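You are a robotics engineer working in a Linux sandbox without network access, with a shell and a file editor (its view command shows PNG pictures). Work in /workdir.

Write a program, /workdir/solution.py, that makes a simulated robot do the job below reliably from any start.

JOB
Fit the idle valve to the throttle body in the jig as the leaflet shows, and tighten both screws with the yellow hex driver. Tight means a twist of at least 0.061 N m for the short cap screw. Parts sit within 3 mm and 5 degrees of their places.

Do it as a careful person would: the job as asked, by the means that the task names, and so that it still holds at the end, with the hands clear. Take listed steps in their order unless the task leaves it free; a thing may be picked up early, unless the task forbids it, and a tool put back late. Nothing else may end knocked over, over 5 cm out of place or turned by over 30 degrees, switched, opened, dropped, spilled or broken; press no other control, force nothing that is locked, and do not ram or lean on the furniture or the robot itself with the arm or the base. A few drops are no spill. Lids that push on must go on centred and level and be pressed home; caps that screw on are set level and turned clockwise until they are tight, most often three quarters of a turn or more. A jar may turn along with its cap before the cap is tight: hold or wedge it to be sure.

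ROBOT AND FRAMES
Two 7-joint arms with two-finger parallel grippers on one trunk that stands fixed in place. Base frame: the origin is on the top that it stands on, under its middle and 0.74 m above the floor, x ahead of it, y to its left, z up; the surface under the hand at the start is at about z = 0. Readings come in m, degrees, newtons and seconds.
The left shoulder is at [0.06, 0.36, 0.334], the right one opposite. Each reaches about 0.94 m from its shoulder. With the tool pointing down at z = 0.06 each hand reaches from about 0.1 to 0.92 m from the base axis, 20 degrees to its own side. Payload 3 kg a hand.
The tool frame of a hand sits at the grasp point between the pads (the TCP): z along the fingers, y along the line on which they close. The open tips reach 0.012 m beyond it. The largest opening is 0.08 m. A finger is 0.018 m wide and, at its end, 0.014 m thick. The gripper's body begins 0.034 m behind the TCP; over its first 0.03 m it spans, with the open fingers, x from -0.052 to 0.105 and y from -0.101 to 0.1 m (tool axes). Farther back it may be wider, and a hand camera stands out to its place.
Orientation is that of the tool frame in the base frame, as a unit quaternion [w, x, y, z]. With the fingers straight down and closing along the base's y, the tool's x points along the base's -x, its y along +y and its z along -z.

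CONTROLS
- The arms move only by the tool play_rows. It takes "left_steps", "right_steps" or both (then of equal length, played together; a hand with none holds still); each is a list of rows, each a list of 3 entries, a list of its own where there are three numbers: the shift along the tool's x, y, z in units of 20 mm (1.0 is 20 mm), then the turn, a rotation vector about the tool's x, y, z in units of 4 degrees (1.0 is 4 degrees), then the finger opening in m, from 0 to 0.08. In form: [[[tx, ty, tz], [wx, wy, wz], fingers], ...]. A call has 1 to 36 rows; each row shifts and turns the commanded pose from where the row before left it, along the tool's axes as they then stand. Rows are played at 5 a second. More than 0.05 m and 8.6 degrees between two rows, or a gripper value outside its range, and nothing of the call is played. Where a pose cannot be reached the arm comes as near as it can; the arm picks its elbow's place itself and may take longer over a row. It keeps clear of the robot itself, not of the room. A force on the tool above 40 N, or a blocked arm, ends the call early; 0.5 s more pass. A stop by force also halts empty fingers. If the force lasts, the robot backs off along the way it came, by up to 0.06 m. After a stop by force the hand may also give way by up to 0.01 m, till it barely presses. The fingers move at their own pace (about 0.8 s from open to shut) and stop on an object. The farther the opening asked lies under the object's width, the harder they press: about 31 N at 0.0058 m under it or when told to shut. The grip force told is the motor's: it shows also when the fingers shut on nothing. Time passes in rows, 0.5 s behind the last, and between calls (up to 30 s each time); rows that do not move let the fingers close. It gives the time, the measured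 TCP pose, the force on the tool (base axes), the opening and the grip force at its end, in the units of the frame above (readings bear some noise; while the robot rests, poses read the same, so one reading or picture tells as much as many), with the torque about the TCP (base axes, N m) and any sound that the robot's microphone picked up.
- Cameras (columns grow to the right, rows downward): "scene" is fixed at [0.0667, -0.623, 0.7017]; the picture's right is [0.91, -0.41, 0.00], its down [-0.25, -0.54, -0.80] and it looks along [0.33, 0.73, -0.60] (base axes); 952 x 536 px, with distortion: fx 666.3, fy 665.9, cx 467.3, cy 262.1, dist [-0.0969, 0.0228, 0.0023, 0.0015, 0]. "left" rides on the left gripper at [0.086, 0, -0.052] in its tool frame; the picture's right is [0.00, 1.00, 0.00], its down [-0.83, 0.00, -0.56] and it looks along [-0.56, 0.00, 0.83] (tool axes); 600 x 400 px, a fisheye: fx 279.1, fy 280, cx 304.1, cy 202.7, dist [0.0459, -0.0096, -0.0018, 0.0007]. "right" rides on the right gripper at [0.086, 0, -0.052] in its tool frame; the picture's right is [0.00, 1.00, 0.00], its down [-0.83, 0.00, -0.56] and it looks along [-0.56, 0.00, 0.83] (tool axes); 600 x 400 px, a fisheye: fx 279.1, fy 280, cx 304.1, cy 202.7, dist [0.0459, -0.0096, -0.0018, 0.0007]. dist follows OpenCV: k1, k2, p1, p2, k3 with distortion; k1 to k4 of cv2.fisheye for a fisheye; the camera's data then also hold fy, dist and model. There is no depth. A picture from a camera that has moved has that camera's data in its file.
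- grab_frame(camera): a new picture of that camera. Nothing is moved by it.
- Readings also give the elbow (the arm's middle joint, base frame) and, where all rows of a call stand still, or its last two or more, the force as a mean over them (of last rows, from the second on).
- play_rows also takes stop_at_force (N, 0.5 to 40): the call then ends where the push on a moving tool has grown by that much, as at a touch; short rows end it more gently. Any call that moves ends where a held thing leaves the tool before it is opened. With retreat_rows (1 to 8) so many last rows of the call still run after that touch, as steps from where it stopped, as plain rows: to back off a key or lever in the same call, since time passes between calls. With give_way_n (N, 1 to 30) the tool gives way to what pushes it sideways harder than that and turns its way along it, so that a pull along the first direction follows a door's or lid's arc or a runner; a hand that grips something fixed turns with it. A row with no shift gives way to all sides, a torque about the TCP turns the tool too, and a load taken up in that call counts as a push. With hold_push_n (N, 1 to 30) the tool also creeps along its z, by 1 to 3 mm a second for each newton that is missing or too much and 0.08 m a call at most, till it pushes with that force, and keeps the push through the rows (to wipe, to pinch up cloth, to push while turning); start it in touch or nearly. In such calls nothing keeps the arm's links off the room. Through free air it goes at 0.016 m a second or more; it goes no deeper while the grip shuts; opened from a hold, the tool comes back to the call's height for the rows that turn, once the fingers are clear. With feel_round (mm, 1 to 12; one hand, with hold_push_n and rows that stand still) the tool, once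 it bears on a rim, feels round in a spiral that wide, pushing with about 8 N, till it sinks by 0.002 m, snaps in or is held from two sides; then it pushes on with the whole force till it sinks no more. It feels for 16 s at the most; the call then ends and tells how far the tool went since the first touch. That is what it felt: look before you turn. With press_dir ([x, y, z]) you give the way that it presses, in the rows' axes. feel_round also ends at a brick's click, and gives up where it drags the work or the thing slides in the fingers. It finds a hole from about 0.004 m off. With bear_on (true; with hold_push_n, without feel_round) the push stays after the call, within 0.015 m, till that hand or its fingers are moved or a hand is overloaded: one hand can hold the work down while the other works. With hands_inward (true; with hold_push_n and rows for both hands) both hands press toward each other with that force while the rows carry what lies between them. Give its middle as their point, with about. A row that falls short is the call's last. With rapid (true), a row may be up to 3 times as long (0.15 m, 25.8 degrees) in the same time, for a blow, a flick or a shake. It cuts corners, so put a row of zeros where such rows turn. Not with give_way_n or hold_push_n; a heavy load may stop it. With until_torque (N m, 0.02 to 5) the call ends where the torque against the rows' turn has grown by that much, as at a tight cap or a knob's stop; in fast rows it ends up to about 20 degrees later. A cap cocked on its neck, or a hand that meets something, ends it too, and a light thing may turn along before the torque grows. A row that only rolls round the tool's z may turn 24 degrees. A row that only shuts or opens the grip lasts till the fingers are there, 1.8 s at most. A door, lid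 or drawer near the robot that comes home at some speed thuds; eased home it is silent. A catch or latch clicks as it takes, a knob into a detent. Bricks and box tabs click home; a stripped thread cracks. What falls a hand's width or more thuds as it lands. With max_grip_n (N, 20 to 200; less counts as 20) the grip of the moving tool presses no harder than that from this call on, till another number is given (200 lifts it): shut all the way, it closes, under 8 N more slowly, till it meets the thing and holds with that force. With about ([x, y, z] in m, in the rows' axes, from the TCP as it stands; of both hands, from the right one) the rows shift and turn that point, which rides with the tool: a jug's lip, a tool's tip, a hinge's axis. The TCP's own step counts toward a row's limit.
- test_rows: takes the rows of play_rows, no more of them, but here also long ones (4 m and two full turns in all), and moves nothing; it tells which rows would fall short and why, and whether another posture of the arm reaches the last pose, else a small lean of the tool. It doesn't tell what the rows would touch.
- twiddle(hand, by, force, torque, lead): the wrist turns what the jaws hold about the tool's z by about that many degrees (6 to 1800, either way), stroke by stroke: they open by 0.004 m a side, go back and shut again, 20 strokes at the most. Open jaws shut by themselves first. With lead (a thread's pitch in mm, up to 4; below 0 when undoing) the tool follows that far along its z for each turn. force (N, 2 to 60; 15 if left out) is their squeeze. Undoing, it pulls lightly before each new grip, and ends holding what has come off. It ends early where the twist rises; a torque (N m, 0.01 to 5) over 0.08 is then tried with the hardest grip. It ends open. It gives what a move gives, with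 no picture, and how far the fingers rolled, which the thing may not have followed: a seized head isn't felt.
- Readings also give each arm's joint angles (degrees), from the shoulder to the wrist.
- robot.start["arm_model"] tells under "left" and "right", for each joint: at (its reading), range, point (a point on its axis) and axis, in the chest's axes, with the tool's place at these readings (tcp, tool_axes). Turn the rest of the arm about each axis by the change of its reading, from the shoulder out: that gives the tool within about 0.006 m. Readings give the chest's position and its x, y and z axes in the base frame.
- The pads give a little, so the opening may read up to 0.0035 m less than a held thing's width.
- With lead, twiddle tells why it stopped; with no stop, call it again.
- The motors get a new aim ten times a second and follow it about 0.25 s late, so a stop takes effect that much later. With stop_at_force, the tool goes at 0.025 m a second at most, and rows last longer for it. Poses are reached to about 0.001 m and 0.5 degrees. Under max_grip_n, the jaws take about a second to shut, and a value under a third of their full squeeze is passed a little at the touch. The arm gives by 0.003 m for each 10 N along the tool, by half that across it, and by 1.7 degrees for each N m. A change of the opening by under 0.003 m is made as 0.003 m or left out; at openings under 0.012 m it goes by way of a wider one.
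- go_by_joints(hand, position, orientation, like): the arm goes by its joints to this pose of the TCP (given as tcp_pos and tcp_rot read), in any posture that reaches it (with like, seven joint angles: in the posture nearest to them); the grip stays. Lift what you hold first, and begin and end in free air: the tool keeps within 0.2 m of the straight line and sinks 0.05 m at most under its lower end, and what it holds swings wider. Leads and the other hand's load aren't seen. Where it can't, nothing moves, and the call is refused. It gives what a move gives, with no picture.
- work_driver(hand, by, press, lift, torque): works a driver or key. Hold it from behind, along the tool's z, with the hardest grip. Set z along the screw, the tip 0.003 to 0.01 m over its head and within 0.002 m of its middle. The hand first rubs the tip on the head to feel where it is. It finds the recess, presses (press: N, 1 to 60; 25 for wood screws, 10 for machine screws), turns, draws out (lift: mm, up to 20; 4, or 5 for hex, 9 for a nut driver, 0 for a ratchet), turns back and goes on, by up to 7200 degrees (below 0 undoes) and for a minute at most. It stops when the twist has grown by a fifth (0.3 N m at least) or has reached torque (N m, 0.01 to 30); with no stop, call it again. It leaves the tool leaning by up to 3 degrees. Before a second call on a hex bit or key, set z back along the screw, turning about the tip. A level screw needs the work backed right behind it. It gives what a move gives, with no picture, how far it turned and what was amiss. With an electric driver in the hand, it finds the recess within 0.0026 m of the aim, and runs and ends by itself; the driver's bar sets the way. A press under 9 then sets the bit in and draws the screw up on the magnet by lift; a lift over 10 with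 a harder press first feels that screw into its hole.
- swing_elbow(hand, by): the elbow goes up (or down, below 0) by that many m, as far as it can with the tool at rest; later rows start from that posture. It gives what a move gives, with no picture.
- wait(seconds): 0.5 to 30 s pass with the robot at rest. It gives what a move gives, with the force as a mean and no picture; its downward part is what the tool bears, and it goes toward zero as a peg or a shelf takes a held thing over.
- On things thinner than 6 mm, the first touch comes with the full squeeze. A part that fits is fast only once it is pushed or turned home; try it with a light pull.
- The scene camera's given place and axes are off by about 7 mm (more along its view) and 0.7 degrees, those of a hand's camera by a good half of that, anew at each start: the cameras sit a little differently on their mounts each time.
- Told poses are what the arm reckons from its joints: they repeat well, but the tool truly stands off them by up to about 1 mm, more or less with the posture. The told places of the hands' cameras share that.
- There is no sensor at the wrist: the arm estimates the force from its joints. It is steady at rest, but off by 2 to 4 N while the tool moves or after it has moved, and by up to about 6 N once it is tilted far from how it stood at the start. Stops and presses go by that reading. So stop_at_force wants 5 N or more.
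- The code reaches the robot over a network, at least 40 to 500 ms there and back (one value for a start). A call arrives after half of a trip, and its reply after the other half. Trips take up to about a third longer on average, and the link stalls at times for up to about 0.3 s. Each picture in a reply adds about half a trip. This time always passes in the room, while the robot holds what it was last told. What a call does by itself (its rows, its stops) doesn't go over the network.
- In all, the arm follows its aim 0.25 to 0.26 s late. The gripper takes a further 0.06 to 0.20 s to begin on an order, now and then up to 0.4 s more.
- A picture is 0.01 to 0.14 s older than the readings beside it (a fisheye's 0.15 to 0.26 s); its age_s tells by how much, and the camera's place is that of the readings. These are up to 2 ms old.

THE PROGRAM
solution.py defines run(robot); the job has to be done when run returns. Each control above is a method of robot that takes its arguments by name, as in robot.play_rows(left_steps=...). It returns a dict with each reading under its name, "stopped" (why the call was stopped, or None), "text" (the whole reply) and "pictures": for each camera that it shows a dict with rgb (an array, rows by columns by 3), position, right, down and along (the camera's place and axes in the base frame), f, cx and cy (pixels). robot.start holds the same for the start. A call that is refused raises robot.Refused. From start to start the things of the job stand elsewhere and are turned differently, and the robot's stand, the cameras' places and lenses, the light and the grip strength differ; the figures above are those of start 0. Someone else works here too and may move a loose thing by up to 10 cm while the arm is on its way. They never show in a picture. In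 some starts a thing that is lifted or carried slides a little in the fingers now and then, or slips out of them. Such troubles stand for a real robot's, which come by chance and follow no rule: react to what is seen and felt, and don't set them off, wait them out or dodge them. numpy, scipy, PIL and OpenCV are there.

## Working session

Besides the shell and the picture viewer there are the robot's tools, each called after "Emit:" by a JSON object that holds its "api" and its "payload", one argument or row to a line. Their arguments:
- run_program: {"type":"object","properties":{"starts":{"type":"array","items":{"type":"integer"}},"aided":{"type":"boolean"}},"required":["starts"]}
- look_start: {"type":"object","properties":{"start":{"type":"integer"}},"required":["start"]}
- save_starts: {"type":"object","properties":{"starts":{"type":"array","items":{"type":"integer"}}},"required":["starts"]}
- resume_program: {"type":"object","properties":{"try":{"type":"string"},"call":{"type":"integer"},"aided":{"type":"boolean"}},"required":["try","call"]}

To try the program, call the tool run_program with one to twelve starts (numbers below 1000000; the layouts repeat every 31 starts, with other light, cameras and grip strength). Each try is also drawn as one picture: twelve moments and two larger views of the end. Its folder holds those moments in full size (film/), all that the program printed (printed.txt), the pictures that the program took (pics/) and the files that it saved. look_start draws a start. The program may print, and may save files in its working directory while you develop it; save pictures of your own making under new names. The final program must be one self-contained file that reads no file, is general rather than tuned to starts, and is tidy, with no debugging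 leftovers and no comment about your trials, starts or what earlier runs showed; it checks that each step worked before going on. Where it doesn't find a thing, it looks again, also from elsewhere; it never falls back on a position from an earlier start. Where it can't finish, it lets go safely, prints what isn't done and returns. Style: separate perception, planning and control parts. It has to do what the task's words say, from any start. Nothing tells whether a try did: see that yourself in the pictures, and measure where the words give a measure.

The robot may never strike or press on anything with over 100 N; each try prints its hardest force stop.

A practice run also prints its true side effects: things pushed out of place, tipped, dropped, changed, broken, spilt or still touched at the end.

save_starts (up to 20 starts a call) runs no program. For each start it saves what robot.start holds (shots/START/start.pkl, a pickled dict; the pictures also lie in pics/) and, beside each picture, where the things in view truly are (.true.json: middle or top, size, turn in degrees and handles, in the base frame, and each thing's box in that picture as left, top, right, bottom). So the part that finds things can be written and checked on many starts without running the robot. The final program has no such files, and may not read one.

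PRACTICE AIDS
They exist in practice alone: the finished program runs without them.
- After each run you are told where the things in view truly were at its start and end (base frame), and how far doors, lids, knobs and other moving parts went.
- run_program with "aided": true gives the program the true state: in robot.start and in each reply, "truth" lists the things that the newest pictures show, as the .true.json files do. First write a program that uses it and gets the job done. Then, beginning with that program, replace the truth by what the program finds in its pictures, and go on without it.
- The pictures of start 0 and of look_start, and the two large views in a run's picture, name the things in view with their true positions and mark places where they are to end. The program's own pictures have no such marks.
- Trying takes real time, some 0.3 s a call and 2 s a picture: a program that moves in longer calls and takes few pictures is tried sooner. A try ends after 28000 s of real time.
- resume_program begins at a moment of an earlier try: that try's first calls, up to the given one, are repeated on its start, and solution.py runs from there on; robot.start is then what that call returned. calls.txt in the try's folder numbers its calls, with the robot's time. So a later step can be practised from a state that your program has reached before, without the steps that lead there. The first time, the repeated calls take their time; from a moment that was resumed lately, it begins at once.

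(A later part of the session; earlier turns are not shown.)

```bash
cd /workdir && cat src/d_planning.py
```

```text
# ======================================================================================
# Planning: postures, collision checks and routes
# ======================================================================================

ROOM = 0.03             # clearances beyond this count alike
TRAVEL_MARGIN = 0.015
LIMIT_MARGINS = np.radians([7, 7, 7, 3, 7, 7, 7])
LIFT = 0.11             # how far above a part the hand begins to come straight down
KNEE = 0.04             # the last stretch of that way, which may slant
CARRY_HEIGHT = 0.165    # of a part's lower end, where it begins to come straight down
LEANING = 2.0           # the cost of a level hand against one that points down
RELEASE = 0.008         # by how much the fingers open to let go


class Chain:
    """The kinematics and the bulk of one arm. Postures are joint angles in radians."""

    EASY = np.radians([0, 10, 0, 120, 0, 65, -45])
    REST = np.radians([15, -55, -55, 135, -45, 95, -45])    # hand and shoulder are turned away from the other arm
    STRAIN = np.array([0.3, 0.6, 0.8, 0.2, 0.35, 0.4, 0.15])

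    def __init__(self, model, chest):
        self.reference = np.radians(model["at"])
        self.low, self.high = np.radians(model["range"]).T + [LIMIT_MARGINS, -LIMIT_MARGINS]
        self.points = apply(chest, np.array(model["point"]))
        self.axes = unit(np.array(model["axis"]) @ chest[:3, :3].T)
        self.tool = chest @ frame(np.array(model["tool_axes"]).T, model["tcp"])
        self.generators = np.zeros((7, 4, 4))
        self.generators[:, :3, :3] = np.cross(np.eye(3), self.axes[:, None])
        self.generators[:, :3, 3] = np.cross(self.points, self.axes)
        self.limbs = self._limbs()
        self.shoulder = shoulder = self.points[1]
        self.pedestal = Thing("pedestal", [limb(shoulder * [1, 1, 0], shoulder - 0.015 * Z, 0.11)])
        self.failures = np.zeros((0, 7))    # postures that have led to nothing

    def _limbs(self):
        """Stretches of the arm: the joint that each rides on, its two ends and its radius."""
        shoulder, upper, elbow, wrist, flange = self.points[[1, 2, 3, 5, 6]]
        back = self.axes[4] * np.sign(self.axes[4] @ (elbow - wrist))
        knuckle = flange + self.axes[6] * (self.axes[6] @ (wrist - flange))
        return [(0, shoulder - 0.1 * self.axes[1], shoulder + 0.1 * self.axes[1], 0.062),
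                (2, (shoulder + upper) / 2, upper, 0.07),
                (2, elbow - 0.05 * self.axes[3], elbow + 0.05 * self.axes[3], 0.07),
                (4, wrist + 0.384 * back, wrist + 0.2 * back, 0.065),
                (4, wrist + 0.2 * back, wrist + 0.08 * back, 0.08),
                (4, wrist - 0.07 * self.axes[5], wrist + 0.07 * self.axes[5], 0.06),
                (5, wrist, knuckle + 0.03 * unit(knuckle - flange), 0.06),
                (5, knuckle, (knuckle + flange) / 2, 0.052)]

    def links(self, postures):
        """For each joint, how the link behind it has moved from the reference posture."""
        moved, links = np.eye(4), []
        for generator, change in zip(self.generators, (np.atleast_2d(postures) - self.reference).T):
            change = change[:, None, None]
            moved = moved @ (np.eye(4) + np.sin(change) * generator + (1 - np.cos(change)) * (generator @ generator))
            links.append(moved)
        return links

    def tools(self, postures):
        return self.links(postures)[-1] @ self.tool

    def spheres(self, postures):
        """Centres (postures by spheres by 3) and radii of spheres that cover the arm."""
        links, shares = self.links(postures), np.linspace(0, 1, 4)[:, None]
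        centres = [apply(links[joint], start + shares * (end - start)) for joint, start, end, _ in self.limbs]
        return np.concatenate(centres, 1), np.repeat([radius for *_, radius in self.limbs], len(shares))

    def body(self, posture):
        links = self.links(posture)
        return Thing("arm", [limb(*apply(links[joint][0], np.array([start, end])), radius)
                             for joint, start, end, radius in self.limbs])

    def solve(self, goals, seeds, rounds=40):
        """Postures near the seeds that reach the goals, and which of them do."""
        postures = seeds.copy()
        for step in range(rounds):
            links = self.links(postures)
            tools = links[-1] @ self.tool
            spin = np.cross(tools[:, :3, :3], goals[:, :3, :3], axis=1).sum(2) / 2
            size = np.linalg.norm(spin, axis=1, keepdims=True) + 1e-12
            cosine = ((tools[:, :3, :3] * goals[:, :3, :3]).sum((1, 2))[:, None] - 1) / 2
            error = np.hstack([goals[:, :3, 3] - tools[:, :3, 3], 0.3 * spin / size * np.arctan2(size, cosine)])
            axes = np.stack([link[:, :3, :3] @ axis for link, axis in zip(links, self.axes)], 1)
            points = np.concatenate([apply(link, point[None]) for link, point in zip(links, self.points)], 1)
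            jacobian = np.concatenate([np.cross(axes, tools[:, None, :3, 3] - points), 0.3 * axes], 2)
            ease = np.clip(np.minimum(postures - self.low, self.high - postures) / 0.3, 0.05, 1)[:, :, None]
            pull = (0.15 if step < rounds - 10 else 0) * (seeds - postures)[:, :, None]
            forward = jacobian.transpose(0, 2, 1)
            effort = np.linalg.solve(forward @ (ease * jacobian) + 3e-4 * np.eye(6), error[:, :, None] - forward @ pull)
            change = (pull + ease * jacobian @ effort)[:, :, 0]
            change /= np.maximum(1, np.abs(change).max(1, keepdims=True) / 0.35)
            postures = np.clip(postures + change, self.low, self.high)
        return postures, (np.linalg.norm(error, axis=1) < MM) & (postures[:, 3] > np.radians(35))

    def seeds(self, goal):
        """Postures to start from, with the elbow and the hand turned in different ways."""
        outward = apply(goal, -0.2 * Z) - self.points[0]
        seeds = []
        for swing, roll in itertools.product((-55, 0, 55), (-105, 0, 105)):
            seed = self.EASY + np.radians([0, 0, swing, 0, 0, 0, roll])
            seed[0] = self.axes[0, 2] * np.arctan2(outward[1], outward[0]) - 0.8 * seed[2]
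            seeds.append(seed)
        return seeds

    def strain(self, postures):
        spare = np.minimum(postures - self.low, self.high - postures)
        distrust = 3 * np.exp(-((postures[:, None] - self.failures) ** 2).sum(2) / 0.5).sum(1)
        return ((postures - self.EASY) ** 2 @ self.STRAIN) + np.exp(-spare / 0.12).sum(-1) + distrust

    def distrust(self, posture):
        self.failures = np.vstack([self.failures, posture])


@dataclass
class Hand:
    """What the planner has to know of an arm: its posture, its opening and what it holds."""
    side: str
    posture: np.ndarray
    opening: float
    load: Thing = None      # placed in the tool's frame


@dataclass
class Choice:
    """The option that was chosen: an arm's poses, and its posture at the first of them."""
    side: str
    index: int
    poses: list
    posture: np.ndarray
    cost: float


def looking(eye, target, roll, rise=10, aside=0):
    """The tool's pose at which its camera, at eye, sees target so many degrees above and beside the picture's middle."""
    return aligned(target - eye, eye, Y) @ turn(Z, roll) @ turn(Y, aside) @ turn(X, -rise) @ inverse(CAMERA)


@dataclass
class Seat:
    """Where a part is to go."""
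    pose: np.ndarray            # the part's, when it is home
    mouth: float                # the height at which its lower end comes to the way in
    brim: float = -1.0          # the pads keep above this height; the part drops the rest of the way
    spins: range = range(0, 360, 15)
    entry: Thing = None         # a loose part with a hole that it has to go through first
    guided: bool = True         # it goes into or over something, and is not merely laid down
    cost: float = 0.0

    def release(self, grip):
        """The part's pose at which a hand that has it in this grip lets go."""
        pads = apply(self.pose @ inverse(grip), PAD)[:, 2].min()
        return raised(self.pose, max(0, self.brim + 1.2 * MM - pads))

    def axis(self, height):
        """The point at which a part's lower end has to be at that height."""
        point = self.pose[:3, 3]
        if self.entry and height > self.mouth - 2 * MM:
            holes = apply(self.entry.pose, np.array([X, -X]) * POST_Y * MM)
            point = holes[np.linalg.norm(holes - point, axis=1).argmin()]
        return np.r_[point[:2], height]

    def holds(self, part):
        return apart(part.pose, self.pose) < 2.2 * MM and angle(part.pose[:3, 2], Z) < 8

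    def home(self, part):
        """A part that this seat holds, turned as it was seen. The seat's own place is known better."""
        return part.at(aligned(Z, self.pose[:3, 3], part.pose[:3, 0]))


@dataclass
class Transfer:
    """How one arm takes a part to a seat."""
    grip: np.ndarray        # the part's pose in the tool's frame
    opening: float
    widths: tuple           # the least and the most that the opening may read once the part is held
    pick: Choice
    seats: list
    cost: float
    way: tuple = (0, 0, 1)  # along which the hand draws back from the part


def backed(poses, ways, distance):
    """Poses drawn back by a distance: the first stretch along their ways, the rest straight up."""
    poses = np.array(poses)
    poses[..., :3, 3] += np.multiply(ways, np.minimum(distance, KNEE)) + Z * np.maximum(distance - KNEE, 0)
    return poses


def eyes_round(target, distance, slant, bearings=()):
    """Places for a camera round a target, and how ill each fits the wish. Slant counts from the vertical."""
    eyes, costs = [], []
    for scale, tilt, way in itertools.product((1, 1.2, 1.5, 2), (-24, -12, 0, 12), range(0, 360, 20)):
        eyes.append(target + scale * distance * apply(turn(heading(way + 90), slant + tilt), Z))
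        astray = min((angle(heading(way), heading(bearing)) for bearing in bearings), default=0)
        costs.append(5 * np.log(scale) + (tilt / 20) ** 2 + (astray / 35) ** 2)
    return np.array(eyes), np.array(costs)


def stances(part, neck):
    """The part's pose spun in each way that lets the pads close level. Poses in one list share their grips."""
    if abs(part.pose[2, 2]) > 0.9 or len(neck.spins) == 2:
        return [[part.pose @ turn(Z, spin) for spin in neck.spins]]
    level = np.degrees(np.arctan2(part.pose[2, 1], part.pose[2, 0]))
    return [[part.pose @ turn(Z, level + spin)] for spin in (0, 180)]


def best_grip(pose, neck, lean, floor):
    """A part's pose in the tool's frame with the most of its neck between the pads, and what that grip lacks."""
    axes = turn(Y, 180 + lean)[:3, :3]
    axis, up = axes[:, 2], axes @ pose[2, :3]
    origins = (grid(np.arange(-16, 16.1, 0.5), [0], np.arange(-6, 22, 0.5)) - np.mean(neck.span) * axis) * MM
    line = origins[:, None] + np.linspace(*neck.span, 21)[:, None] * axis * MM
    depths = np.minimum(line - PAD.min(0), PAD.max(0) - line)[..., ::2].min(2) / MM
    length = np.ptp(neck.span)
    contact = ramp(depths, 0, 2.2).mean(1) * length / min(length, 11)
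    pads = PAD - origins[:, None]
    bare = (pads @ axis).min(1) / MM
    lack = (4 * (1 - contact.clip(0, 1)) + 0.3 * (1 - ramp(depths, 0, 9).mean(1)) + 0.8 * ramp(bare, *neck.bare[::-1])
            + 10 * np.abs(line[..., 0].mean(1)))
    lack[(contact < 0.45) | (bare < neck.bare[0]) | ((pads @ up).min(1) + pose[2, 3] < floor + 0.6 * MM)
         | (origins[:, 2] + neck.top * MM * axis[2] < -30.6 * MM)] = np.inf
    return frame(axes, origins[lack.argmin()]), lack.min()


def pinches(part, floor, settings):
    """Tool poses that take a part between the pads at any angle, with their ways back, openings and what each lacks.

    A setting is spin, lean and roll of the hand and the slant of its way (degrees), its shift across
    and along the pads, and its rise above the deepest grip (mm).
    """
    poses = np.tile(np.eye(4), (len(settings), 1, 1))
    poses[:, :3, :3] = Rotation.from_euler("ZYX", settings[:, :3] + [0, 180, 0], degrees=True).as_matrix()
    ways = Rotation.from_euler("ZY", settings[:, [0, 3]], degrees=True).apply(Z)
    axes, core = poses[:, :3, :3], apply(part.pose, 0.62 * part.bounds[1][2] * Z)
    inner = np.column_stack([settings[:, 4:6] * MM, np.zeros(len(settings))])
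    extents = (part.shell(np.ptp(part.bounds, axis=0).max() / 8) - core) @ axes[:, :, 1].T
    openings = (2 * np.abs(extents + inner[:, 1]).max(0) + 4 * MM).clip(0.013)
    sag = 9 * MM * np.abs(axes[:, 2, 0]) + (openings / 2 + 14 * MM) * np.abs(axes[:, 2, 1]) - 12 * MM * axes[:, 2, 2]
    inner[:, 2] = (core[2] - floor - 0.6 * MM - sag - (inner * axes[:, 2]).sum(1)) / axes[:, 2, 2]
    inner[:, 2] = inner[:, 2].clip(0) + np.abs(settings[:, 6]) * MM
    poses[:, :3, 3] = core - (axes @ inner[:, :, None])[:, :, 0]
    bite = np.minimum(inner - PAD.min(0), PAD.max(0) - inner)[:, ::2].min(1) / MM
    askew = np.abs(axes[:, :, 1] @ part.pose[:3, 2])
    lack = (3 * np.exp(0.8 - bite.clip(-3)) + (settings[:, 1] / 60) ** 2 + (settings[:, 3] / 90) ** 2 + np.abs(settings[:, 5]) / 30
            + np.sin(2 * np.arccos(askew.clip(0, 1))) + np.ptp(extents, axis=0) / 0.025)
    return poses, ways, openings, lack + 1000 * (openings - WIDE_OPEN).clip(0) + (np.abs(settings[:, 3]) - 75).clip(0)


def spare_seats(part, shoulder, bench, things, tool=None, spins=range(1)):
    """Places on the open table at which an arm can lay a part down the way up that it is, the best first.

    Where the tool that holds it reaches lower than the part, the part drops the rest of the way.
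    """
    spots = grid(np.arange(0.2, 0.62, 0.015), bench[1, 3] + np.arange(-0.46, 0.47, 0.015), [0])
    stretch = np.linalg.norm((spots - shoulder)[:, :2], axis=1)
    merits = -0.6 * np.linalg.norm(spots - part.middle, axis=1) - 2 * ramp(np.abs(stretch - 0.48), 0.15, 0.3)
    for height, wanted in ((0.008, 0.02), (0.008, 0.05), (0.08, 0.135)):      # for the part, the fingers and the palm
        room = np.min([thing.distance(spots + height * Z, wanted) for thing in things if thing is not TABLE], 0)
        merits += 1.5 * np.minimum(room / wanted, 1)
    bodies = [part] if tool is None else [part, PALM.at(tool), fingers(0.05).at(tool)]
    centred = shift(-np.r_[part.middle[:2], min(body.corners[:, 2].min() for body in bodies) - 0.7 * MM]) @ part.pose
    seats = []
    for rank in range(4):
        spot = spots[merits.argmax()]
        merits[np.linalg.norm(spots - spot, axis=1) < 0.1] = -np.inf
        seats += [Seat(shift(spot) @ turn(Z, yaw) @ centred, 0.03, 0.0, spins, guided=False, cost=1.5 * rank)
                  for yaw in range(0, 360, 30)]
    return seats


class Planner:
    def __init__(self, start):
        chest = frame(np.array(start["chest axes"]).T, start["chest position"])
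        self.chains = {side: Chain(start["arm_model"][side], chest) for side in SIDES}
        self.random = np.random.default_rng(0)

    def bulk(self, hand):
        """An arm as things in the room."""
< truncated lines 279-287 >
....reshape(-1, 3), np.broadcast_to(radii, points.shape[:2])
        reach = ROOM + radii.max()
        low, high = np.array([(column.min() - reach, column.max() + reach) for column in flat.T]).T
        gaps = np.min([thing.distance(flat, reach) for thing in things if thing.nears(low, high)] or [np.full(len(flat), reach)], 0)
        return np.minimum((gaps.reshape(radii.shape) - radii).min(1), ROOM)

    def hand_room(self, poses, openings, things, load=None, fine=True):
        """The clearance of a hand at each pose. The palm counts as 2 mm larger than it is."""
        parts = [fingers(0).shell((4 if fine else 12) * MM), PALM.shell((9 if fine else 22) * MM),
                 load.shell(8 * MM) if load else np.zeros((0, 3))]
        points, kinds = np.vstack(parts), np.repeat(range(3), [len(part) for part in parts])
        spread = np.outer((kinds == 0) * np.sign(points[:, 1]) / 2, Y)
        poses, openings = np.asarray(poses), np.broadcast_to(openings, len(poses))[:, None, None]
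        return np.concatenate([self._gap(apply(poses[k:k + 100], points + openings[k:k + 100] * spread),
                                         (kinds == 1) * 2 * MM, things) for k in range(0, len(poses), 100)])

    def arm_room(self, side, postures, things):
        """The clearance of an arm. Only the other arm gets near its shoulder, and only its forearm near its pedestal."""
        chain = self.chains[side]
        centres, radii = chain.spheres(postures)
        checks = ((slice(4), [thing for thing in things if thing.name in ("arm", "palm")]), (slice(16, None), [chain.pedestal]),
                  (slice(4, None), [thing for thing in things if thing is not chain.pedestal]))
        return np.min([self._gap(centres[:, some], radii[some], near) for some, near in checks], 0)

    def postures(self, hand, stages, things):
        """For each list of poses, the best posture at the first one from which the arm gets to all.

        Gives the postures and their costs, which are infinite where there is none.
        """
        chain, stages = self.chains[hand.side], np.asarray(stages)
        seeds = np.array([chain.seeds(poses[0]) + [hand.posture] for poses in stages])
        goals = np.repeat(stages, seeds.shape[1], axis=0)
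        first, good = chain.solve(goals[:, 0], seeds.reshape(-1, 7))
        costs = 0.3 * np.abs(first - hand.posture).max(1)
        postures = first.copy()
        for stage in range(stages.shape[1]):
            alive = np.flatnonzero(good)
            if not len(alive):
                break
            if stage:
                postures[alive], good[alive] = chain.solve(goals[alive, stage], postures[alive], rounds=14)
            room = self.arm_room(hand.side, postures[alive], things)
            good[alive] &= room > 0
            costs[alive] += (chain.strain(postures[alive]) + 1 - room / ROOM) / stages.shape[1]
        costs = np.where(good, costs, np.inf).reshape(len(stages), -1)
        return first.reshape(seeds.shape)[np.arange(len(stages)), costs.argmin(1)], costs.min(1)

    def choose(self, hand, stages, costs, things, most=480):
        """Of several lists of poses with their costs, the best that the arm can follow, or None."""
        order = [k for k in np.argsort(costs) if np.isfinite(costs[k])][:most]
        best = None
        for first in range(0, len(order), 40):
            batch = order[first:first + 40]
            if best and best.cost < costs[batch[0]] + 1:
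                break
            postures, strains = self.postures(hand, [stages[k] for k in batch], things)
            totals = costs[batch] + strains
            k = totals.argmin()
            if totals[k] < (best.cost if best else np.inf):
                best = Choice(hand.side, batch[k], list(stages[batch[k]]), postures[k], totals[k])
        return best

    def viewpoint(self, hand, points, eyes, costs, things, screens):
        """Where to hold the hand so that its camera, at one of the eyes, sees points past the screens."""
        hidden = np.array([np.any([screen.hides(points, eye) for screen in screens], 0).mean() for eye in eyes])
        cramped = np.min([thing.distance(eyes, ROOM) for thing in things], 0) < ROOM
        costs = np.where(cramped | (hidden > 0.7), np.inf, costs + 12 * hidden)
        order, best = np.argsort(costs)[:np.isfinite(costs).sum()], None
        aims = [(roll + 10 * k, *aim) for k, aim in enumerate(((10, 0), (26, 0), (12, 28), (12, -28)))
                for roll in range(0, 360, 40)]
        for first in range(0, len(order), 20):
            batch = order[first:first + 20]
            if best and best.cost < costs[batch[0]] + 2:
                break
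            poses = np.array([looking(eyes[k], points.mean(0), *aim) for k in batch for aim in aims])
            room = self.hand_room(poses, hand.opening, things, hand.load, fine=False)
            totals = np.add.outer(costs[batch], [(abs(aside) + rise - 10) / 60 for _, rise, aside in aims]).ravel()
            totals = np.where(room > TRAVEL_MARGIN, totals + 1 - room / ROOM + 0.6 * (1 + poses[:, 2, 2]), np.inf)
            choices = [best, self.choose(hand, poses[:, None], totals, things, most=120)]
            best = min(filter(None, choices), key=lambda choice: choice.cost, default=None)
        return best

    def sweep(self, hand, poses):
        """The room that an empty arm takes up while it goes through poses."""
        things, postures = [], hand.posture[None]
        for pose in poses:
            postures, _ = self.chains[hand.side].solve(pose[None], postures, rounds=14)
            things += [self.chains[hand.side].body(postures[0]), PALM.at(pose), fingers(round(hand.opening, 3)).at(pose)]
        return things

    def descent(self, hand, ends, heights, things, openings, costs=0.0, ways=Z):
        """Of several poses for a hand to come down to, each from its height, the best, or None."""
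        ends, ways = np.asarray(ends), np.broadcast_to(ways, (len(ends), 3))
        heights, openings = np.broadcast_to(heights, len(ends))[:, None], np.broadcast_to(openings, len(ends))
        costs = costs + LEANING * (1 + ends[:, 2, 2])
        for rise, least, ample in ((0, 0.2, 0.3), (2, 0.7, 2.5), (6, 1, 6), (14, 1, 12), (26, 1.5, 20), (42, 1.5, 20), (70, 2, 20)):
            alive = np.flatnonzero(np.isfinite(costs))
            if len(alive):
                room = self.hand_room(backed(ends, ways, heights.clip(None, rise * MM))[alive], openings[alive], things) / MM
                costs[alive] += np.where(room > least, 0.7 * ramp(room, ample, least) ** 2, np.inf)
        return self.choose(hand, np.stack([backed(ends, ways, heights), ends], 1), costs, things)

    def placing(self, hand, grip, width, seats, things):
        """The best seat for a part in this grip, spun as the part will be, and the way down to it; or None."""
        seats = [replace(seat, pose=seat.pose @ turn(Z, spin)) for seat in seats for spin in seat.spins]
        releases = np.array([seat.release(grip) for seat in seats])
        heights = np.minimum([seat.mouth + 0.06 for seat in seats], CARRY_HEIGHT) - releases[:, 2, 3]
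        choice = self.descent(hand, releases @ inverse(grip), heights, things, width + RELEASE,
                              np.array([seat.cost for seat in seats]))
        return choice and (seats[choice.index], choice)

    def transfer(self, hand, part, necks, floors, seats, things):
        """The best way for an arm to take a part by a neck to one of the seats, or None."""
        options, best = [], None
        for neck, floor in itertools.product(necks, floors):
            for poses, lean in itertools.product(stances(part, neck), neck.leans):
                grip, lack = best_grip(poses[0], neck, lean, floor)
                placed = [seat.pose @ turn(Z, spin) for seat in seats[:2] for spin in seat.spins]
                downs = [-(np.array(ends) @ inverse(grip))[:, 2, 2].min() for ends in (poses, placed)]
                if np.isfinite(lack) and downs[0] > 0.45 and downs[1] > 0:
                    options.append((lack + LEANING * (2 - sum(downs)), lack, neck, grip, poses))
        for least, lack, neck, grip, poses in sorted(options, key=lambda option: option[0]):
            if best and best.cost < least + 2:
                break
            width = neck.width * MM
            openings = np.repeat([width + 12 * MM, width + 5.5 * MM], len(poses))
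            pick = self.descent(hand, np.array(poses * 2) @ inverse(grip), LIFT, things + [part], openings,
                                np.repeat([0, 1.2], len(poses)))
            placing = pick and self.placing(hand, grip, width, seats, things)
            cost = lack + pick.cost + placing[1].cost if placing else np.inf
            if cost < (best.cost if best else np.inf):
                best = Transfer(grip, openings[pick.index], (width - neck.slack * MM, width + 1.5 * MM), pick, seats, cost)
        return best

    def rough_picks(self, part, floor, things):
        """Pinches that get at a part in a tight corner: for each way of holding the hand, the best that trying finds."""
        field, shell = Field(things, part.middle), part.shell(np.ptp(part.bounds, axis=0).max() / 8)

        def rate(settings, fine):
            poses, ways, openings, costs = pinches(part, floor, settings)
            poses = raised(poses, 3 * MM)
            rooms = [self.hand_room(poses, openings, [field], fine=fine), self.hand_room(poses, openings / 3, [field], fine=False)]
            for distance in (0.012, 0.035, 0.065):
                moved = backed(poses, ways, distance)
                rooms += [self.hand_room(moved, openings, [field], fine=False),
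                          self._gap(shell + (moved - poses)[:, None, :3, 3], -4 * MM, [field])]
            return costs + (np.maximum(3.3 - np.array(rooms) / MM, 0) ** 1.5).sum(0)

        kinds = np.pad(grid(np.arange(0, 360, 20), np.arange(-56, 57, 16), [0]), ((0, 0), (0, 4)))
        leeway, rows = np.array([10, 8, 14, 70, 10, 30, 5]), np.arange(len(kinds))
        tries = kinds + self.random.uniform(-leeway, leeway, (100, *kinds.shape))
        tries = tries[np.argsort(pinches(part, floor, tries.reshape(-1, 7))[3].reshape(100, -1), 0)[:16], rows]
        for step in np.geomspace(1, 0.1, 18):
            costs = rate(tries.reshape(-1, 7), False).reshape(len(tries), -1)
            best = tries[costs.argmin(0), rows]
            changes = self.random.normal(0, step, (4, *kinds.shape)) * [7, 6, 4, 18, 3, 6, 2]
            tries = best + changes * (self.random.random(changes.shape) < 0.5)
            tries = np.concatenate([[best], tries.clip(kinds - leeway, kinds + leeway)])
        return *pinches(part, floor, best)[:3], rate(best, True)

    def rescue(self, hand, part, picks, bench, things):
        """The best way for an arm to take a part to the open table by one of the rough picks, or None."""
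        poses, ways, openings, costs = picks
        pick = self.descent(hand, poses, LIFT, things + [part], openings, np.where(costs < 16, costs, np.inf), ways)
        if not pick:
            return None
        grip = inverse(poses[pick.index]) @ part.pose
        seats = spare_seats(part, self.chains[hand.side].shoulder, bench, things, poses[pick.index])
        return Transfer(shift(-part.at(grip).middle * Y) @ grip, openings[pick.index], (2.5 * MM, WIDE_OPEN), pick,
                        seats, pick.cost, ways[pick.index])

    def _exits(self, chain, posture):
        """Postures with the hand drawn up or back, and with the elbow swung."""
        tool = chain.tools(posture)[0]
        goals = [raised(tool @ shift(-back * Z), up) for up, back in ((0.05, 0), (0.14, 0), (0, 0.07), (0.07, 0.07))]
        postures, good = chain.solve(np.array(goals), np.tile(posture, (len(goals), 1)), rounds=20)
        return postures[good]

    def route(self, hand, goal, things, detour=False):
        """Postures that lead to the goal with straight, free joint moves between them, or None."""
        chain, start = self.chains[hand.side], hand.posture

        def room(postures):
            return np.minimum(self.hand_room(chain.tools(postures), hand.opening, things, hand.load, fine=False),
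                              self.arm_room(hand.side, postures, things) + TRAVEL_MARGIN / 2)

        ends = np.array([start, goal])
        room_at_ends = room(ends) - 2 * MM

        def free(one, other):
            path = np.linspace(one, other, 2 + int(np.abs(other - one).max() / np.radians(1.5)))
            wanted = (room_at_ends + 0.03 * np.abs(path[:, None] - ends).max(2)).min(1).clip(None, TRAVEL_MARGIN)
            return all((room(path[part]) >= wanted[part]).all() for part in (slice(None, None, 6), slice(None)))

        if not detour and free(start, goal):
            return [goal]
        trees = [[[end]] + [[end, node] for node in self._exits(chain, end) if free(end, node)] for end in ends]
        links = [] if detour else list(itertools.product(*trees))[1:]
        for one, other in sorted(links, key=lambda pair: len(pair[0]) + len(pair[1])):
            if free(one[-1], other[-1]):
                return (one + other[::-1])[1:]
        for attempt in range(800):
            grown, other = trees[attempt % 2], trees[1 - attempt % 2]
            centre = start + self.random.random() * (goal - start) if attempt % 6 < 4 else grown[-1][-1]
            sample = centre + self.random.normal(0, 0.25 + attempt / 800, 7)
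            branch = min(grown, key=lambda path: np.linalg.norm(path[-1] - sample))
            step = sample - branch[-1]
            node = np.clip(branch[-1] + step * min(1, 0.8 / np.abs(step).max()), chain.low, chain.high)
            if not free(branch[-1], node):
                continue
            grown.append(branch + [node])
            twig = min(other, key=lambda path: np.linalg.norm(path[-1] - node))
            if free(node, twig[-1]):
                path = grown[-1] + twig[::-1]
                path = path[::-1] if attempt % 2 else path
                return path[1:] if detour else self._shortened(path, free)[1:]
        return None

    @staticmethod
    def _shortened(path, free):
        kept, place = [path[0]], 0
        while place < len(path) - 1:
            place = next(k for k in range(len(path) - 1, place, -1) if k == place + 1 or free(path[place], path[k]))
            kept.append(path[place])
        return kept

    def hops(self, side, start, route):
        """A route cut into joint moves in which the tool keeps close to a straight line."""
        chain, hops = self.chains[side], []
        for one, other in zip([start] + route, route):
            for count in range(1, 9):
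                path = np.linspace(one, other, 2 * count + 1)
                places = chain.tools(path)[:, :3, 3]
                if np.linalg.norm(places[1::2] - (places[:-1:2] + places[2::2]) / 2, axis=1).max() < 0.04:
                    break
            hops += list(path[2::2])
        return hops
```

```bash
cd /workdir && sed -n 1,330p src/f_job.py
```

```text
# ======================================================================================
# The job: finding the parts
# ======================================================================================

def around(point, radius):
    """A point and four more round it: what a picture of something there has to show."""
    return point + np.array([0 * X, X, -X, Y, -Y]) * radius


def bearing(point, toward):
    return np.degrees(np.arctan2(*(toward - point)[1::-1]))


class Scout:
    """Takes the hands' cameras to where they see things, and enters in the scene what they show."""

    COUNTS = ((PLATE, 1), (MOTOR, 1), (SLIDE, 1), (SCREW, 2))
    CONVINCING = {"slide": 0.33, "motor": 0.25, "plate": 0.3, "screw": 0.19, "driver": 0.25}
    SEATED = 0.27

    def __init__(self, crew):
        self.crew, self.scene, self.planner = crew, crew.scene, crew.planner
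        self.mounts = {side: np.eye(4) for side in SIDES}
        self.gains = {}
        self.surveys = 0
        self.mirages = []       # leads that a close look or a grip did not bear out
        self.backdrop = None    # what the watching camera saw before the held part came into its view

    def snap(self, arm):
        screens = [fingers(round(arm.gap, 3)).at(arm.pose), *self.crew.trunk,
                   *self.planner.bulk(replace(self.crew.other(arm.side).hand, load=None))]
        picture = self.crew.link.picture(arm.side)
        if arm.side not in self.gains:
            self.gains[arm.side] = white_balance(picture["rgb"])
        return View(picture, arm.side, self.mounts[arm.side], self.gains[arm.side], screens)

    def look(self, points, distance, slant, bearings=(), arms=None):
        """A list with one view of the points, or with none if no arm gets a sight of them."""
        target, choices = points.mean(0), []
        screens = [thing for thing in self.scene.solid if thing.name == "jig" or thing.distance(points, 1).min() > MM]
        for arm in arms or self.crew.nearest(target):
            if all(choice.cost > 5 for choice in choices):
                choices += filter(None, [self.planner.viewpoint(
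                    arm.hand, points, *eyes_round(target, distance, slant, bearings),
                    self.crew.obstacles(arm.side, alone=True), screens + self.crew.trunk)])
        for choice in sorted(choices, key=lambda choice: choice.cost):
            with contextlib.suppress(Setback):
                self.crew.go_alone(choice)
                return [self.snap(self.crew.arms[choice.side])]
        return []

    def look_twice(self, points, distance=0.14, slant=35):
        views = self.look(points, distance, slant) or self.look(points, distance, slant)
        if not views:
            raise Setback("no camera gets a sight of it")
        first = bearing(points.mean(0), views[0].eye)
        return views + self.look(points, distance, slant, (first - 95, first + 95))

    def _overview(self):
        """Views of the whole table from above, each time from other places."""
        views, stray = [], 0.04 * min(self.surveys, 1) * heading(130 * self.surveys)
        self.surveys += 1
        for arm, ys in zip(self.crew.arms.values(), ((0.25, 0.12, 0.0), (-0.42, -0.3, -0.18))):
            for y, rolls in zip(ys, ((0, 180), (90, -90), (0, 180))):
                eye = np.array([0.27, y, 0.41]) + stray
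                poses = np.array([looking(eye, eye * [1, 1, 0] + 0.03 * X, roll) for roll in rolls])
                things = self.crew.obstacles(arm.side, alone=True)
                costs = np.where(self.planner.hand_room(poses, arm.gap, things, fine=False) > 5 * MM, 0, np.inf)
                choice = self.planner.choose(arm.hand, poses[:, None], costs, things)
                if choice:
                    self.crew.go_alone(choice)
                    views.append(self.snap(arm))
        return views

    def _round_the_jig(self):
        top = around(apply(self.scene.bench, 0.107 * Z), 0.022)
        return [view for arm, way in zip(self.crew.arms.values(), (1, -1))
                for distance, slant, toward in ((0.14, 25, 180), (0.14, 40, 90), (0.22, 45, -120), (0.14, 30, 0))
                for view in self.look(top, distance, slant, [toward * way], [arm])]

    def _low_sweep(self, everywhere):
        """Closer views of the jig's base, or of the whole table too."""
        spots = [(apply(self.scene.bench, 0.075 * heading(way) + 0.02 * Z), [way]) for way in range(0, 360, 90)]
        if everywhere:
            spots += [(spot, []) for spot in grid((0.17, 0.42), self.scene.bench[1, 3] + np.arange(-0.5, 0.6, 0.2), [0.005])
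                      if min(thing.distance(spot[None], 1)[0] for thing in self.scene.solid) > 0]
        return [view for spot, ways in spots for view in self.look(around(spot, 0.01), 0.2, 20, ways)]

    def _calibrate(self, views, spans):
        for side, change in calibrate(views, self.scene.fixtures, self.scene.others, spans).items():
            self.mounts[side] = self.mounts[side] @ change

    def find_fixtures(self):
        """Find the jig, the holders and the leaflet, and learn how the cameras sit on their mounts."""
        scene = self.scene
        scene.fixtures, scene.others, scene.unknown = [], [], [UNSEEN]
        self.mounts, self.gains = {side: np.eye(4) for side in SIDES}, {}
        views = self._overview()
        (score, bench), (other_score, leaflet) = (match_footprint(views, [JIG, HOLDERS], [0]),
                                                  match_footprint(views, [LEAFLET], range(-44, 45, 2)))
        if score < 0.5 or other_score < 0.3:
            raise Setback("the jig or the leaflet was not seen")
        leaflet = LEAFLET.at(leaflet)
        scene.fixtures, scene.others = [JIG.at(bench), HOLDERS.at(bench)], [leaflet]
        self._calibrate(views, (10, 8, 6, 4, 3))
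        scene.others.append(DRIVER.at(scene.bench @ STAND))
        scene.unknown = [UNSEEN_PARTS]
        views += self._round_the_jig()
        self._calibrate(views, (16, 14, 12, 10, 8, 6, 5, 4, 3))
        for side in SIDES:
            if agreement([view for view in views if view.side == side], scene.fixtures[0], scene.others) < 0.4:
                raise Setback(f"the {side} camera's pictures do not fit the jig")
        adjust(views, [leaflet], scene.fixtures, [Slack([leaflet], (20, 20, 0), (0, 0, 4))], (8, 5, 3, 2))
        scene.others = [leaflet, DRIVER.at(scene.bench @ STAND)]
        self._take_stock(views)
        scene.unknown = []

    def _trust(self, model, spots):
        """From 0 to 1, how little each spot has proved a mirage of this kind of part."""
        mirages = np.array([thing.middle for thing in self.mirages if thing.name == model.name]).reshape(-1, 3)
        return 0.4 ** (np.linalg.norm((np.atleast_2d(spots)[:, None] - mirages)[..., :2], axis=2) < 0.014).sum(1)

    def _leads(self, model, count, views):
        """What looks most like a part of this kind, each with its merit, the likeliest first."""
        scene, leads = self.scene, []
        spots, strengths = suspects(model, views, scene.fixtures, scene.solid, scene.bench[:2, 3], TABLE_REACH)
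        trusts = self._trust(model, spots)
        for k in np.argsort(-strengths * trusts)[:4 * count + 3]:
            score, part = examine(model, spots[k], views, scene.fixtures, scene.solid)
            leads.append(((score + 0.15 * strengths[k]) * trusts[k], score * trusts[k], part))
        kept = []
        for _, score, part in sorted(leads, key=lambda lead: -lead[0]):
            if all(np.linalg.norm(part.middle - thing.middle) > 8 * MM for thing in scene.loose + [lead for _, lead in kept]):
                kept.append((score, part))
        return kept

    def _take_stock(self, views):
        """Enter as loose what looks most like the parts that are not yet in their seats. Gives all leads."""
        scene, leads = self.scene, []
        scene.loose = []
        for view in views:
            view.mark_steel(scene.fixtures + scene.others)
        for model, count in ((DRIVER, 1), *self.COUNTS):
            count -= sum(thing.name == model.name for thing in scene.others + scene.fitted)
            if count > 0:
                found = self._leads(model, count, views)
                scene.loose += [part for score, part in found[:count] if score > 0.4 * self.CONVINCING[model.name]]
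                leads += [part for _, part in found]
        return leads

    def find(self, model):
        """A part of this kind that lies about, as seen from close by."""
        leads = [thing for thing in self.scene.loose if self._trust(model, thing.middle) > 0.2]
        for search in range(6):
            if search:
                print(f"Looking for the {model.name} again.")
                leads = self._take_stock(self._overview() + self._low_sweep(everywhere=search > 2))
            for lead in [thing for thing in leads if thing.name == model.name][:3]:
                part = self._inspect(model, lead)
                if part:
                    return part
                self.mirages.append(lead)
        raise Impasse(f"the {model.name} was not found")

    def _look_closely(self, part, target, slant):
        """Two views of a place at which there may be a part, which the hands keep clear of meanwhile."""
        self.scene.forget(part)
        self.scene.loose.append(part)
        try:
            return self.look_twice(around(target, 3 * MM), 0.2 if part.name == "driver" else 0.14, slant)
        finally:
            self.scene.forget(part)

    def _inspect(self, model, lead):
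        scene = self.scene
        try:
            views = self._look_closely(lead, lead.middle, 35)
        except Setback:
            return None
        screens = [thing for thing in scene.solid if thing.name != model.name or thing in scene.fitted]
        for view in views:
            view.mark_steel(scene.fixtures + scene.others)
        score, part = identify(model, lead.middle, views, scene.fixtures, screens)
        if score < self.CONVINCING[model.name]:
            return None
        scene.forget(part)
        scene.loose.insert(0, part)
        if model is SLIDE:
            part.pose = self._hole_up(part, views, screens)
        return part

    def _hole_up(self, slide, views, screens):
        """The slide's pose with its z toward the end that has the hole."""
        toward = bearing(0 * Z, slide.pose[:3, 2])
        for way in (toward, toward + 180, toward + 90):
            if abs(hole_seen(slide, views, screens)) < 0.12:
                slant = 60 if abs(slide.pose[2, 2]) < 0.5 else 15
                views = views + self.look(around(slide.middle, 4 * MM), 0.14, slant, [way])
        vote = hole_seen(slide, views, screens)
        if not vote:
            raise Setback("neither end of the slide was seen")
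        return slide.pose if vote > 0 else slide.pose @ shift(SLIDE.bounds[1][2] * Z) @ turn(X, 180)

    def last_look(self, arm, part):
        """How far a part lies from where it was thought to be, seen by the hand that is about to take it."""
        views, screens = [self.snap(arm)], [thing for thing in self.scene.solid if thing is not part]
        views[0].mark_steel(self.scene.fixtures)
        if views[0].sees(part.shell(3 * MM), screens).mean() < 0.5:
            return 0 * Z
        steps = np.arange(-3, 3.1, 0.5) * MM
        seen = best_match([part], views, screens, grid(steps, steps, [0]))[0]
        adjust(views, [seen], screens, [Slack([seen], 1.5, 1)], (3, 2))
        if likeness(seen, views, screens)[0] < 0.6 * self.CONVINCING[part.name]:
            self.scene.forget(part)
            raise Setback(f"the {part.name} is no longer there")
        return (seen.middle - part.middle) * [1, 1, 0]

    def at_seat(self, model, seat):
        """The part as it is in its seat or stuck just over it, or None."""
        scene, part = self.scene, model.at(seat.pose)
        if model is SLIDE:
            views = self.look_twice(around(seat.axis(seat.mouth + MM), 4 * MM), slant=15)
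            register(views, scene.fixtures, scene.fitted, scene.others)
            return part if slide_in_bore(part, views) else None
        views = self._look_closely(part, seat.axis(seat.mouth + 8 * MM), 45)
        part, score = find_seated(part, seat.mouth - seat.pose[2, 3], views, scene.fixtures, scene.fitted, scene.others)
        return part if score > self.SEATED else None

    def post_watcher(self, arm, target, poses):
        """Bring the other camera to where it sees the target across the line of sight of the arm's own."""
        watcher, there = self.crew.other(arm.side), arm.holding(shift(target) @ frame(arm.held.pose[:3, :3]))
        eyes, costs = eyes_round(target, 0.14, 66)
        sights = unit(eyes - target)
        costs += 4 * (sights @ unit(apply(there, CAMERA[:3, 3]) - target)) ** 2 + 1.5 * (1 - np.abs(sights @ there[:3, 1]))
        choice = self.planner.viewpoint(watcher.hand, around(target, 4 * MM), eyes, costs,
                                        self.crew.obstacles(watcher.side) + self.planner.sweep(arm.hand, poses),
                                        self.scene.solid + self.planner.sweep(arm.hand, [there]))
        self.backdrop = None
        if choice:
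            with contextlib.suppress(Setback):
                self.crew.travel(choice)
                self.crew.link.call("wait", seconds=0.5)
                self.backdrop = self.snap(watcher)

    def gauge(self, arm, doubt=1.2):
        """Measure the held part against the fixtures, and enter how it sits in the hand."""
        scene = self.scene
        views = [self.snap(arm)]
        if self.backdrop:
            views.append(self.snap(self.crew.other(arm.side)))
            views[1].subtract(self.backdrop)
        held, score = find_held(arm.held, arm.pose, views, scene.fixtures, scene.fitted, scene.others, doubt)
        if score > 0.2:
            arm.load = held.at(inverse(arm.pose) @ held.pose)


# ======================================================================================
# The job: fitting the parts
# ======================================================================================

ATTEMPTS = 20
HOVER = 0.012           # how far over its seat's mouth a held part is measured


def ring(radius, count=6, first=0):
    """Level shifts round a circle."""
    return [radius * MM * heading(first + 360 * k / count) for k in range(count)]


class Fitter:
    """Takes parts from where they lie to their seats."""

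    def __init__(self, crew, scout):
        self.crew, self.scout, self.scene, self.planner = crew, scout, crew.scene, crew.planner
        self.picked = None      # the tool's pose at the last pick
        self.stand = None       # the driver's seat

    def install(self, model, seats, tried=None):
        """Get a part of this kind into one of the seats. It may already be in the one that was tried."""
        for _ in range(ATTEMPTS):
            try:
                part = tried and self.scout.at_seat(model, tried)
                if part and tried.holds(part):
                    return tried.home(part)
                if part:
                    print(f"The {model.name} is not home in its seat.")
                    self.scene.loose.insert(0, part)
                tried, part = None, part or self.scout.find(model)
                plan = self.plan(part, NECKS[model.name], seats) or self._plan_to_free(part)
                arm = self.pick(part, plan)
                seat, way = self.choose_seat(arm, plan.seats)
                tried = seat if seat.guided else None
                self.place(arm, seat, way)
            except Setback as setback:
                print(f"Setback with the {model.name}: {setback}")
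                self.recover()
        raise Impasse(f"the {model.name} could not be put in its seat")

    def _obstacles(self, arm, part):
        return [thing for thing in self.crew.obstacles(arm.side, alone=True) if thing is not part]

    def plan(self, part, necks, seats):
        line = apply(part.pose, np.outer(np.linspace(0, part.bounds[1][2], 5), Z))
        floors = set(floor_under(line, self.scene.fixtures))
        if part.corners[:, 2].min() > max(floors) + 2 * MM:
            floors.add(part.corners[:, 2].min())
        plans = [self.planner.transfer(arm.hand, part, necks, floors, seats, self._obstacles(arm, part))
                 for arm in self.crew.arms.values()]
        return min(filter(None, plans), key=lambda plan: plan.cost, default=None)

    def _plan_to_free(self, part):
        """A plan that lays a part on the open table, because it cannot be fitted from the way it rests."""
        arms, plan = self.crew.nearest(part.middle), None
        things = self._obstacles(arms[0], part)
        if part.pose[2, 2] < -0.9 and part.name in OVERTURNING:
            lying = spare_seats(part.at(part.pose @ turn(Y, 60)), self.planner.chains[arms[0].side].shoulder,
                                self.scene.bench, things, spins=range(0, 360, 180))
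            plan = self.plan(part, OVERTURNING[part.name], lying)
        if not plan:
            picks = self.planner.rough_picks(part, floor_under(part.middle[None], self.scene.fixtures)[0], things)
            plans = [self.planner.rescue(arm.hand, part, picks, self.scene.bench, self._obstacles(arm, part)) for arm in arms]
            plan = min(filter(None, plans), key=lambda plan: plan.cost, default=None)
        if not plan:
            self.scene.forget(part)
            raise Setback("no hand gets at it")
        print(f"Moving the {part.name} to the open table first.")
        return plan

    def pick(self, part, plan):
        arm, (above, end) = self.crew.arms[plan.pick.side], plan.pick.poses
```

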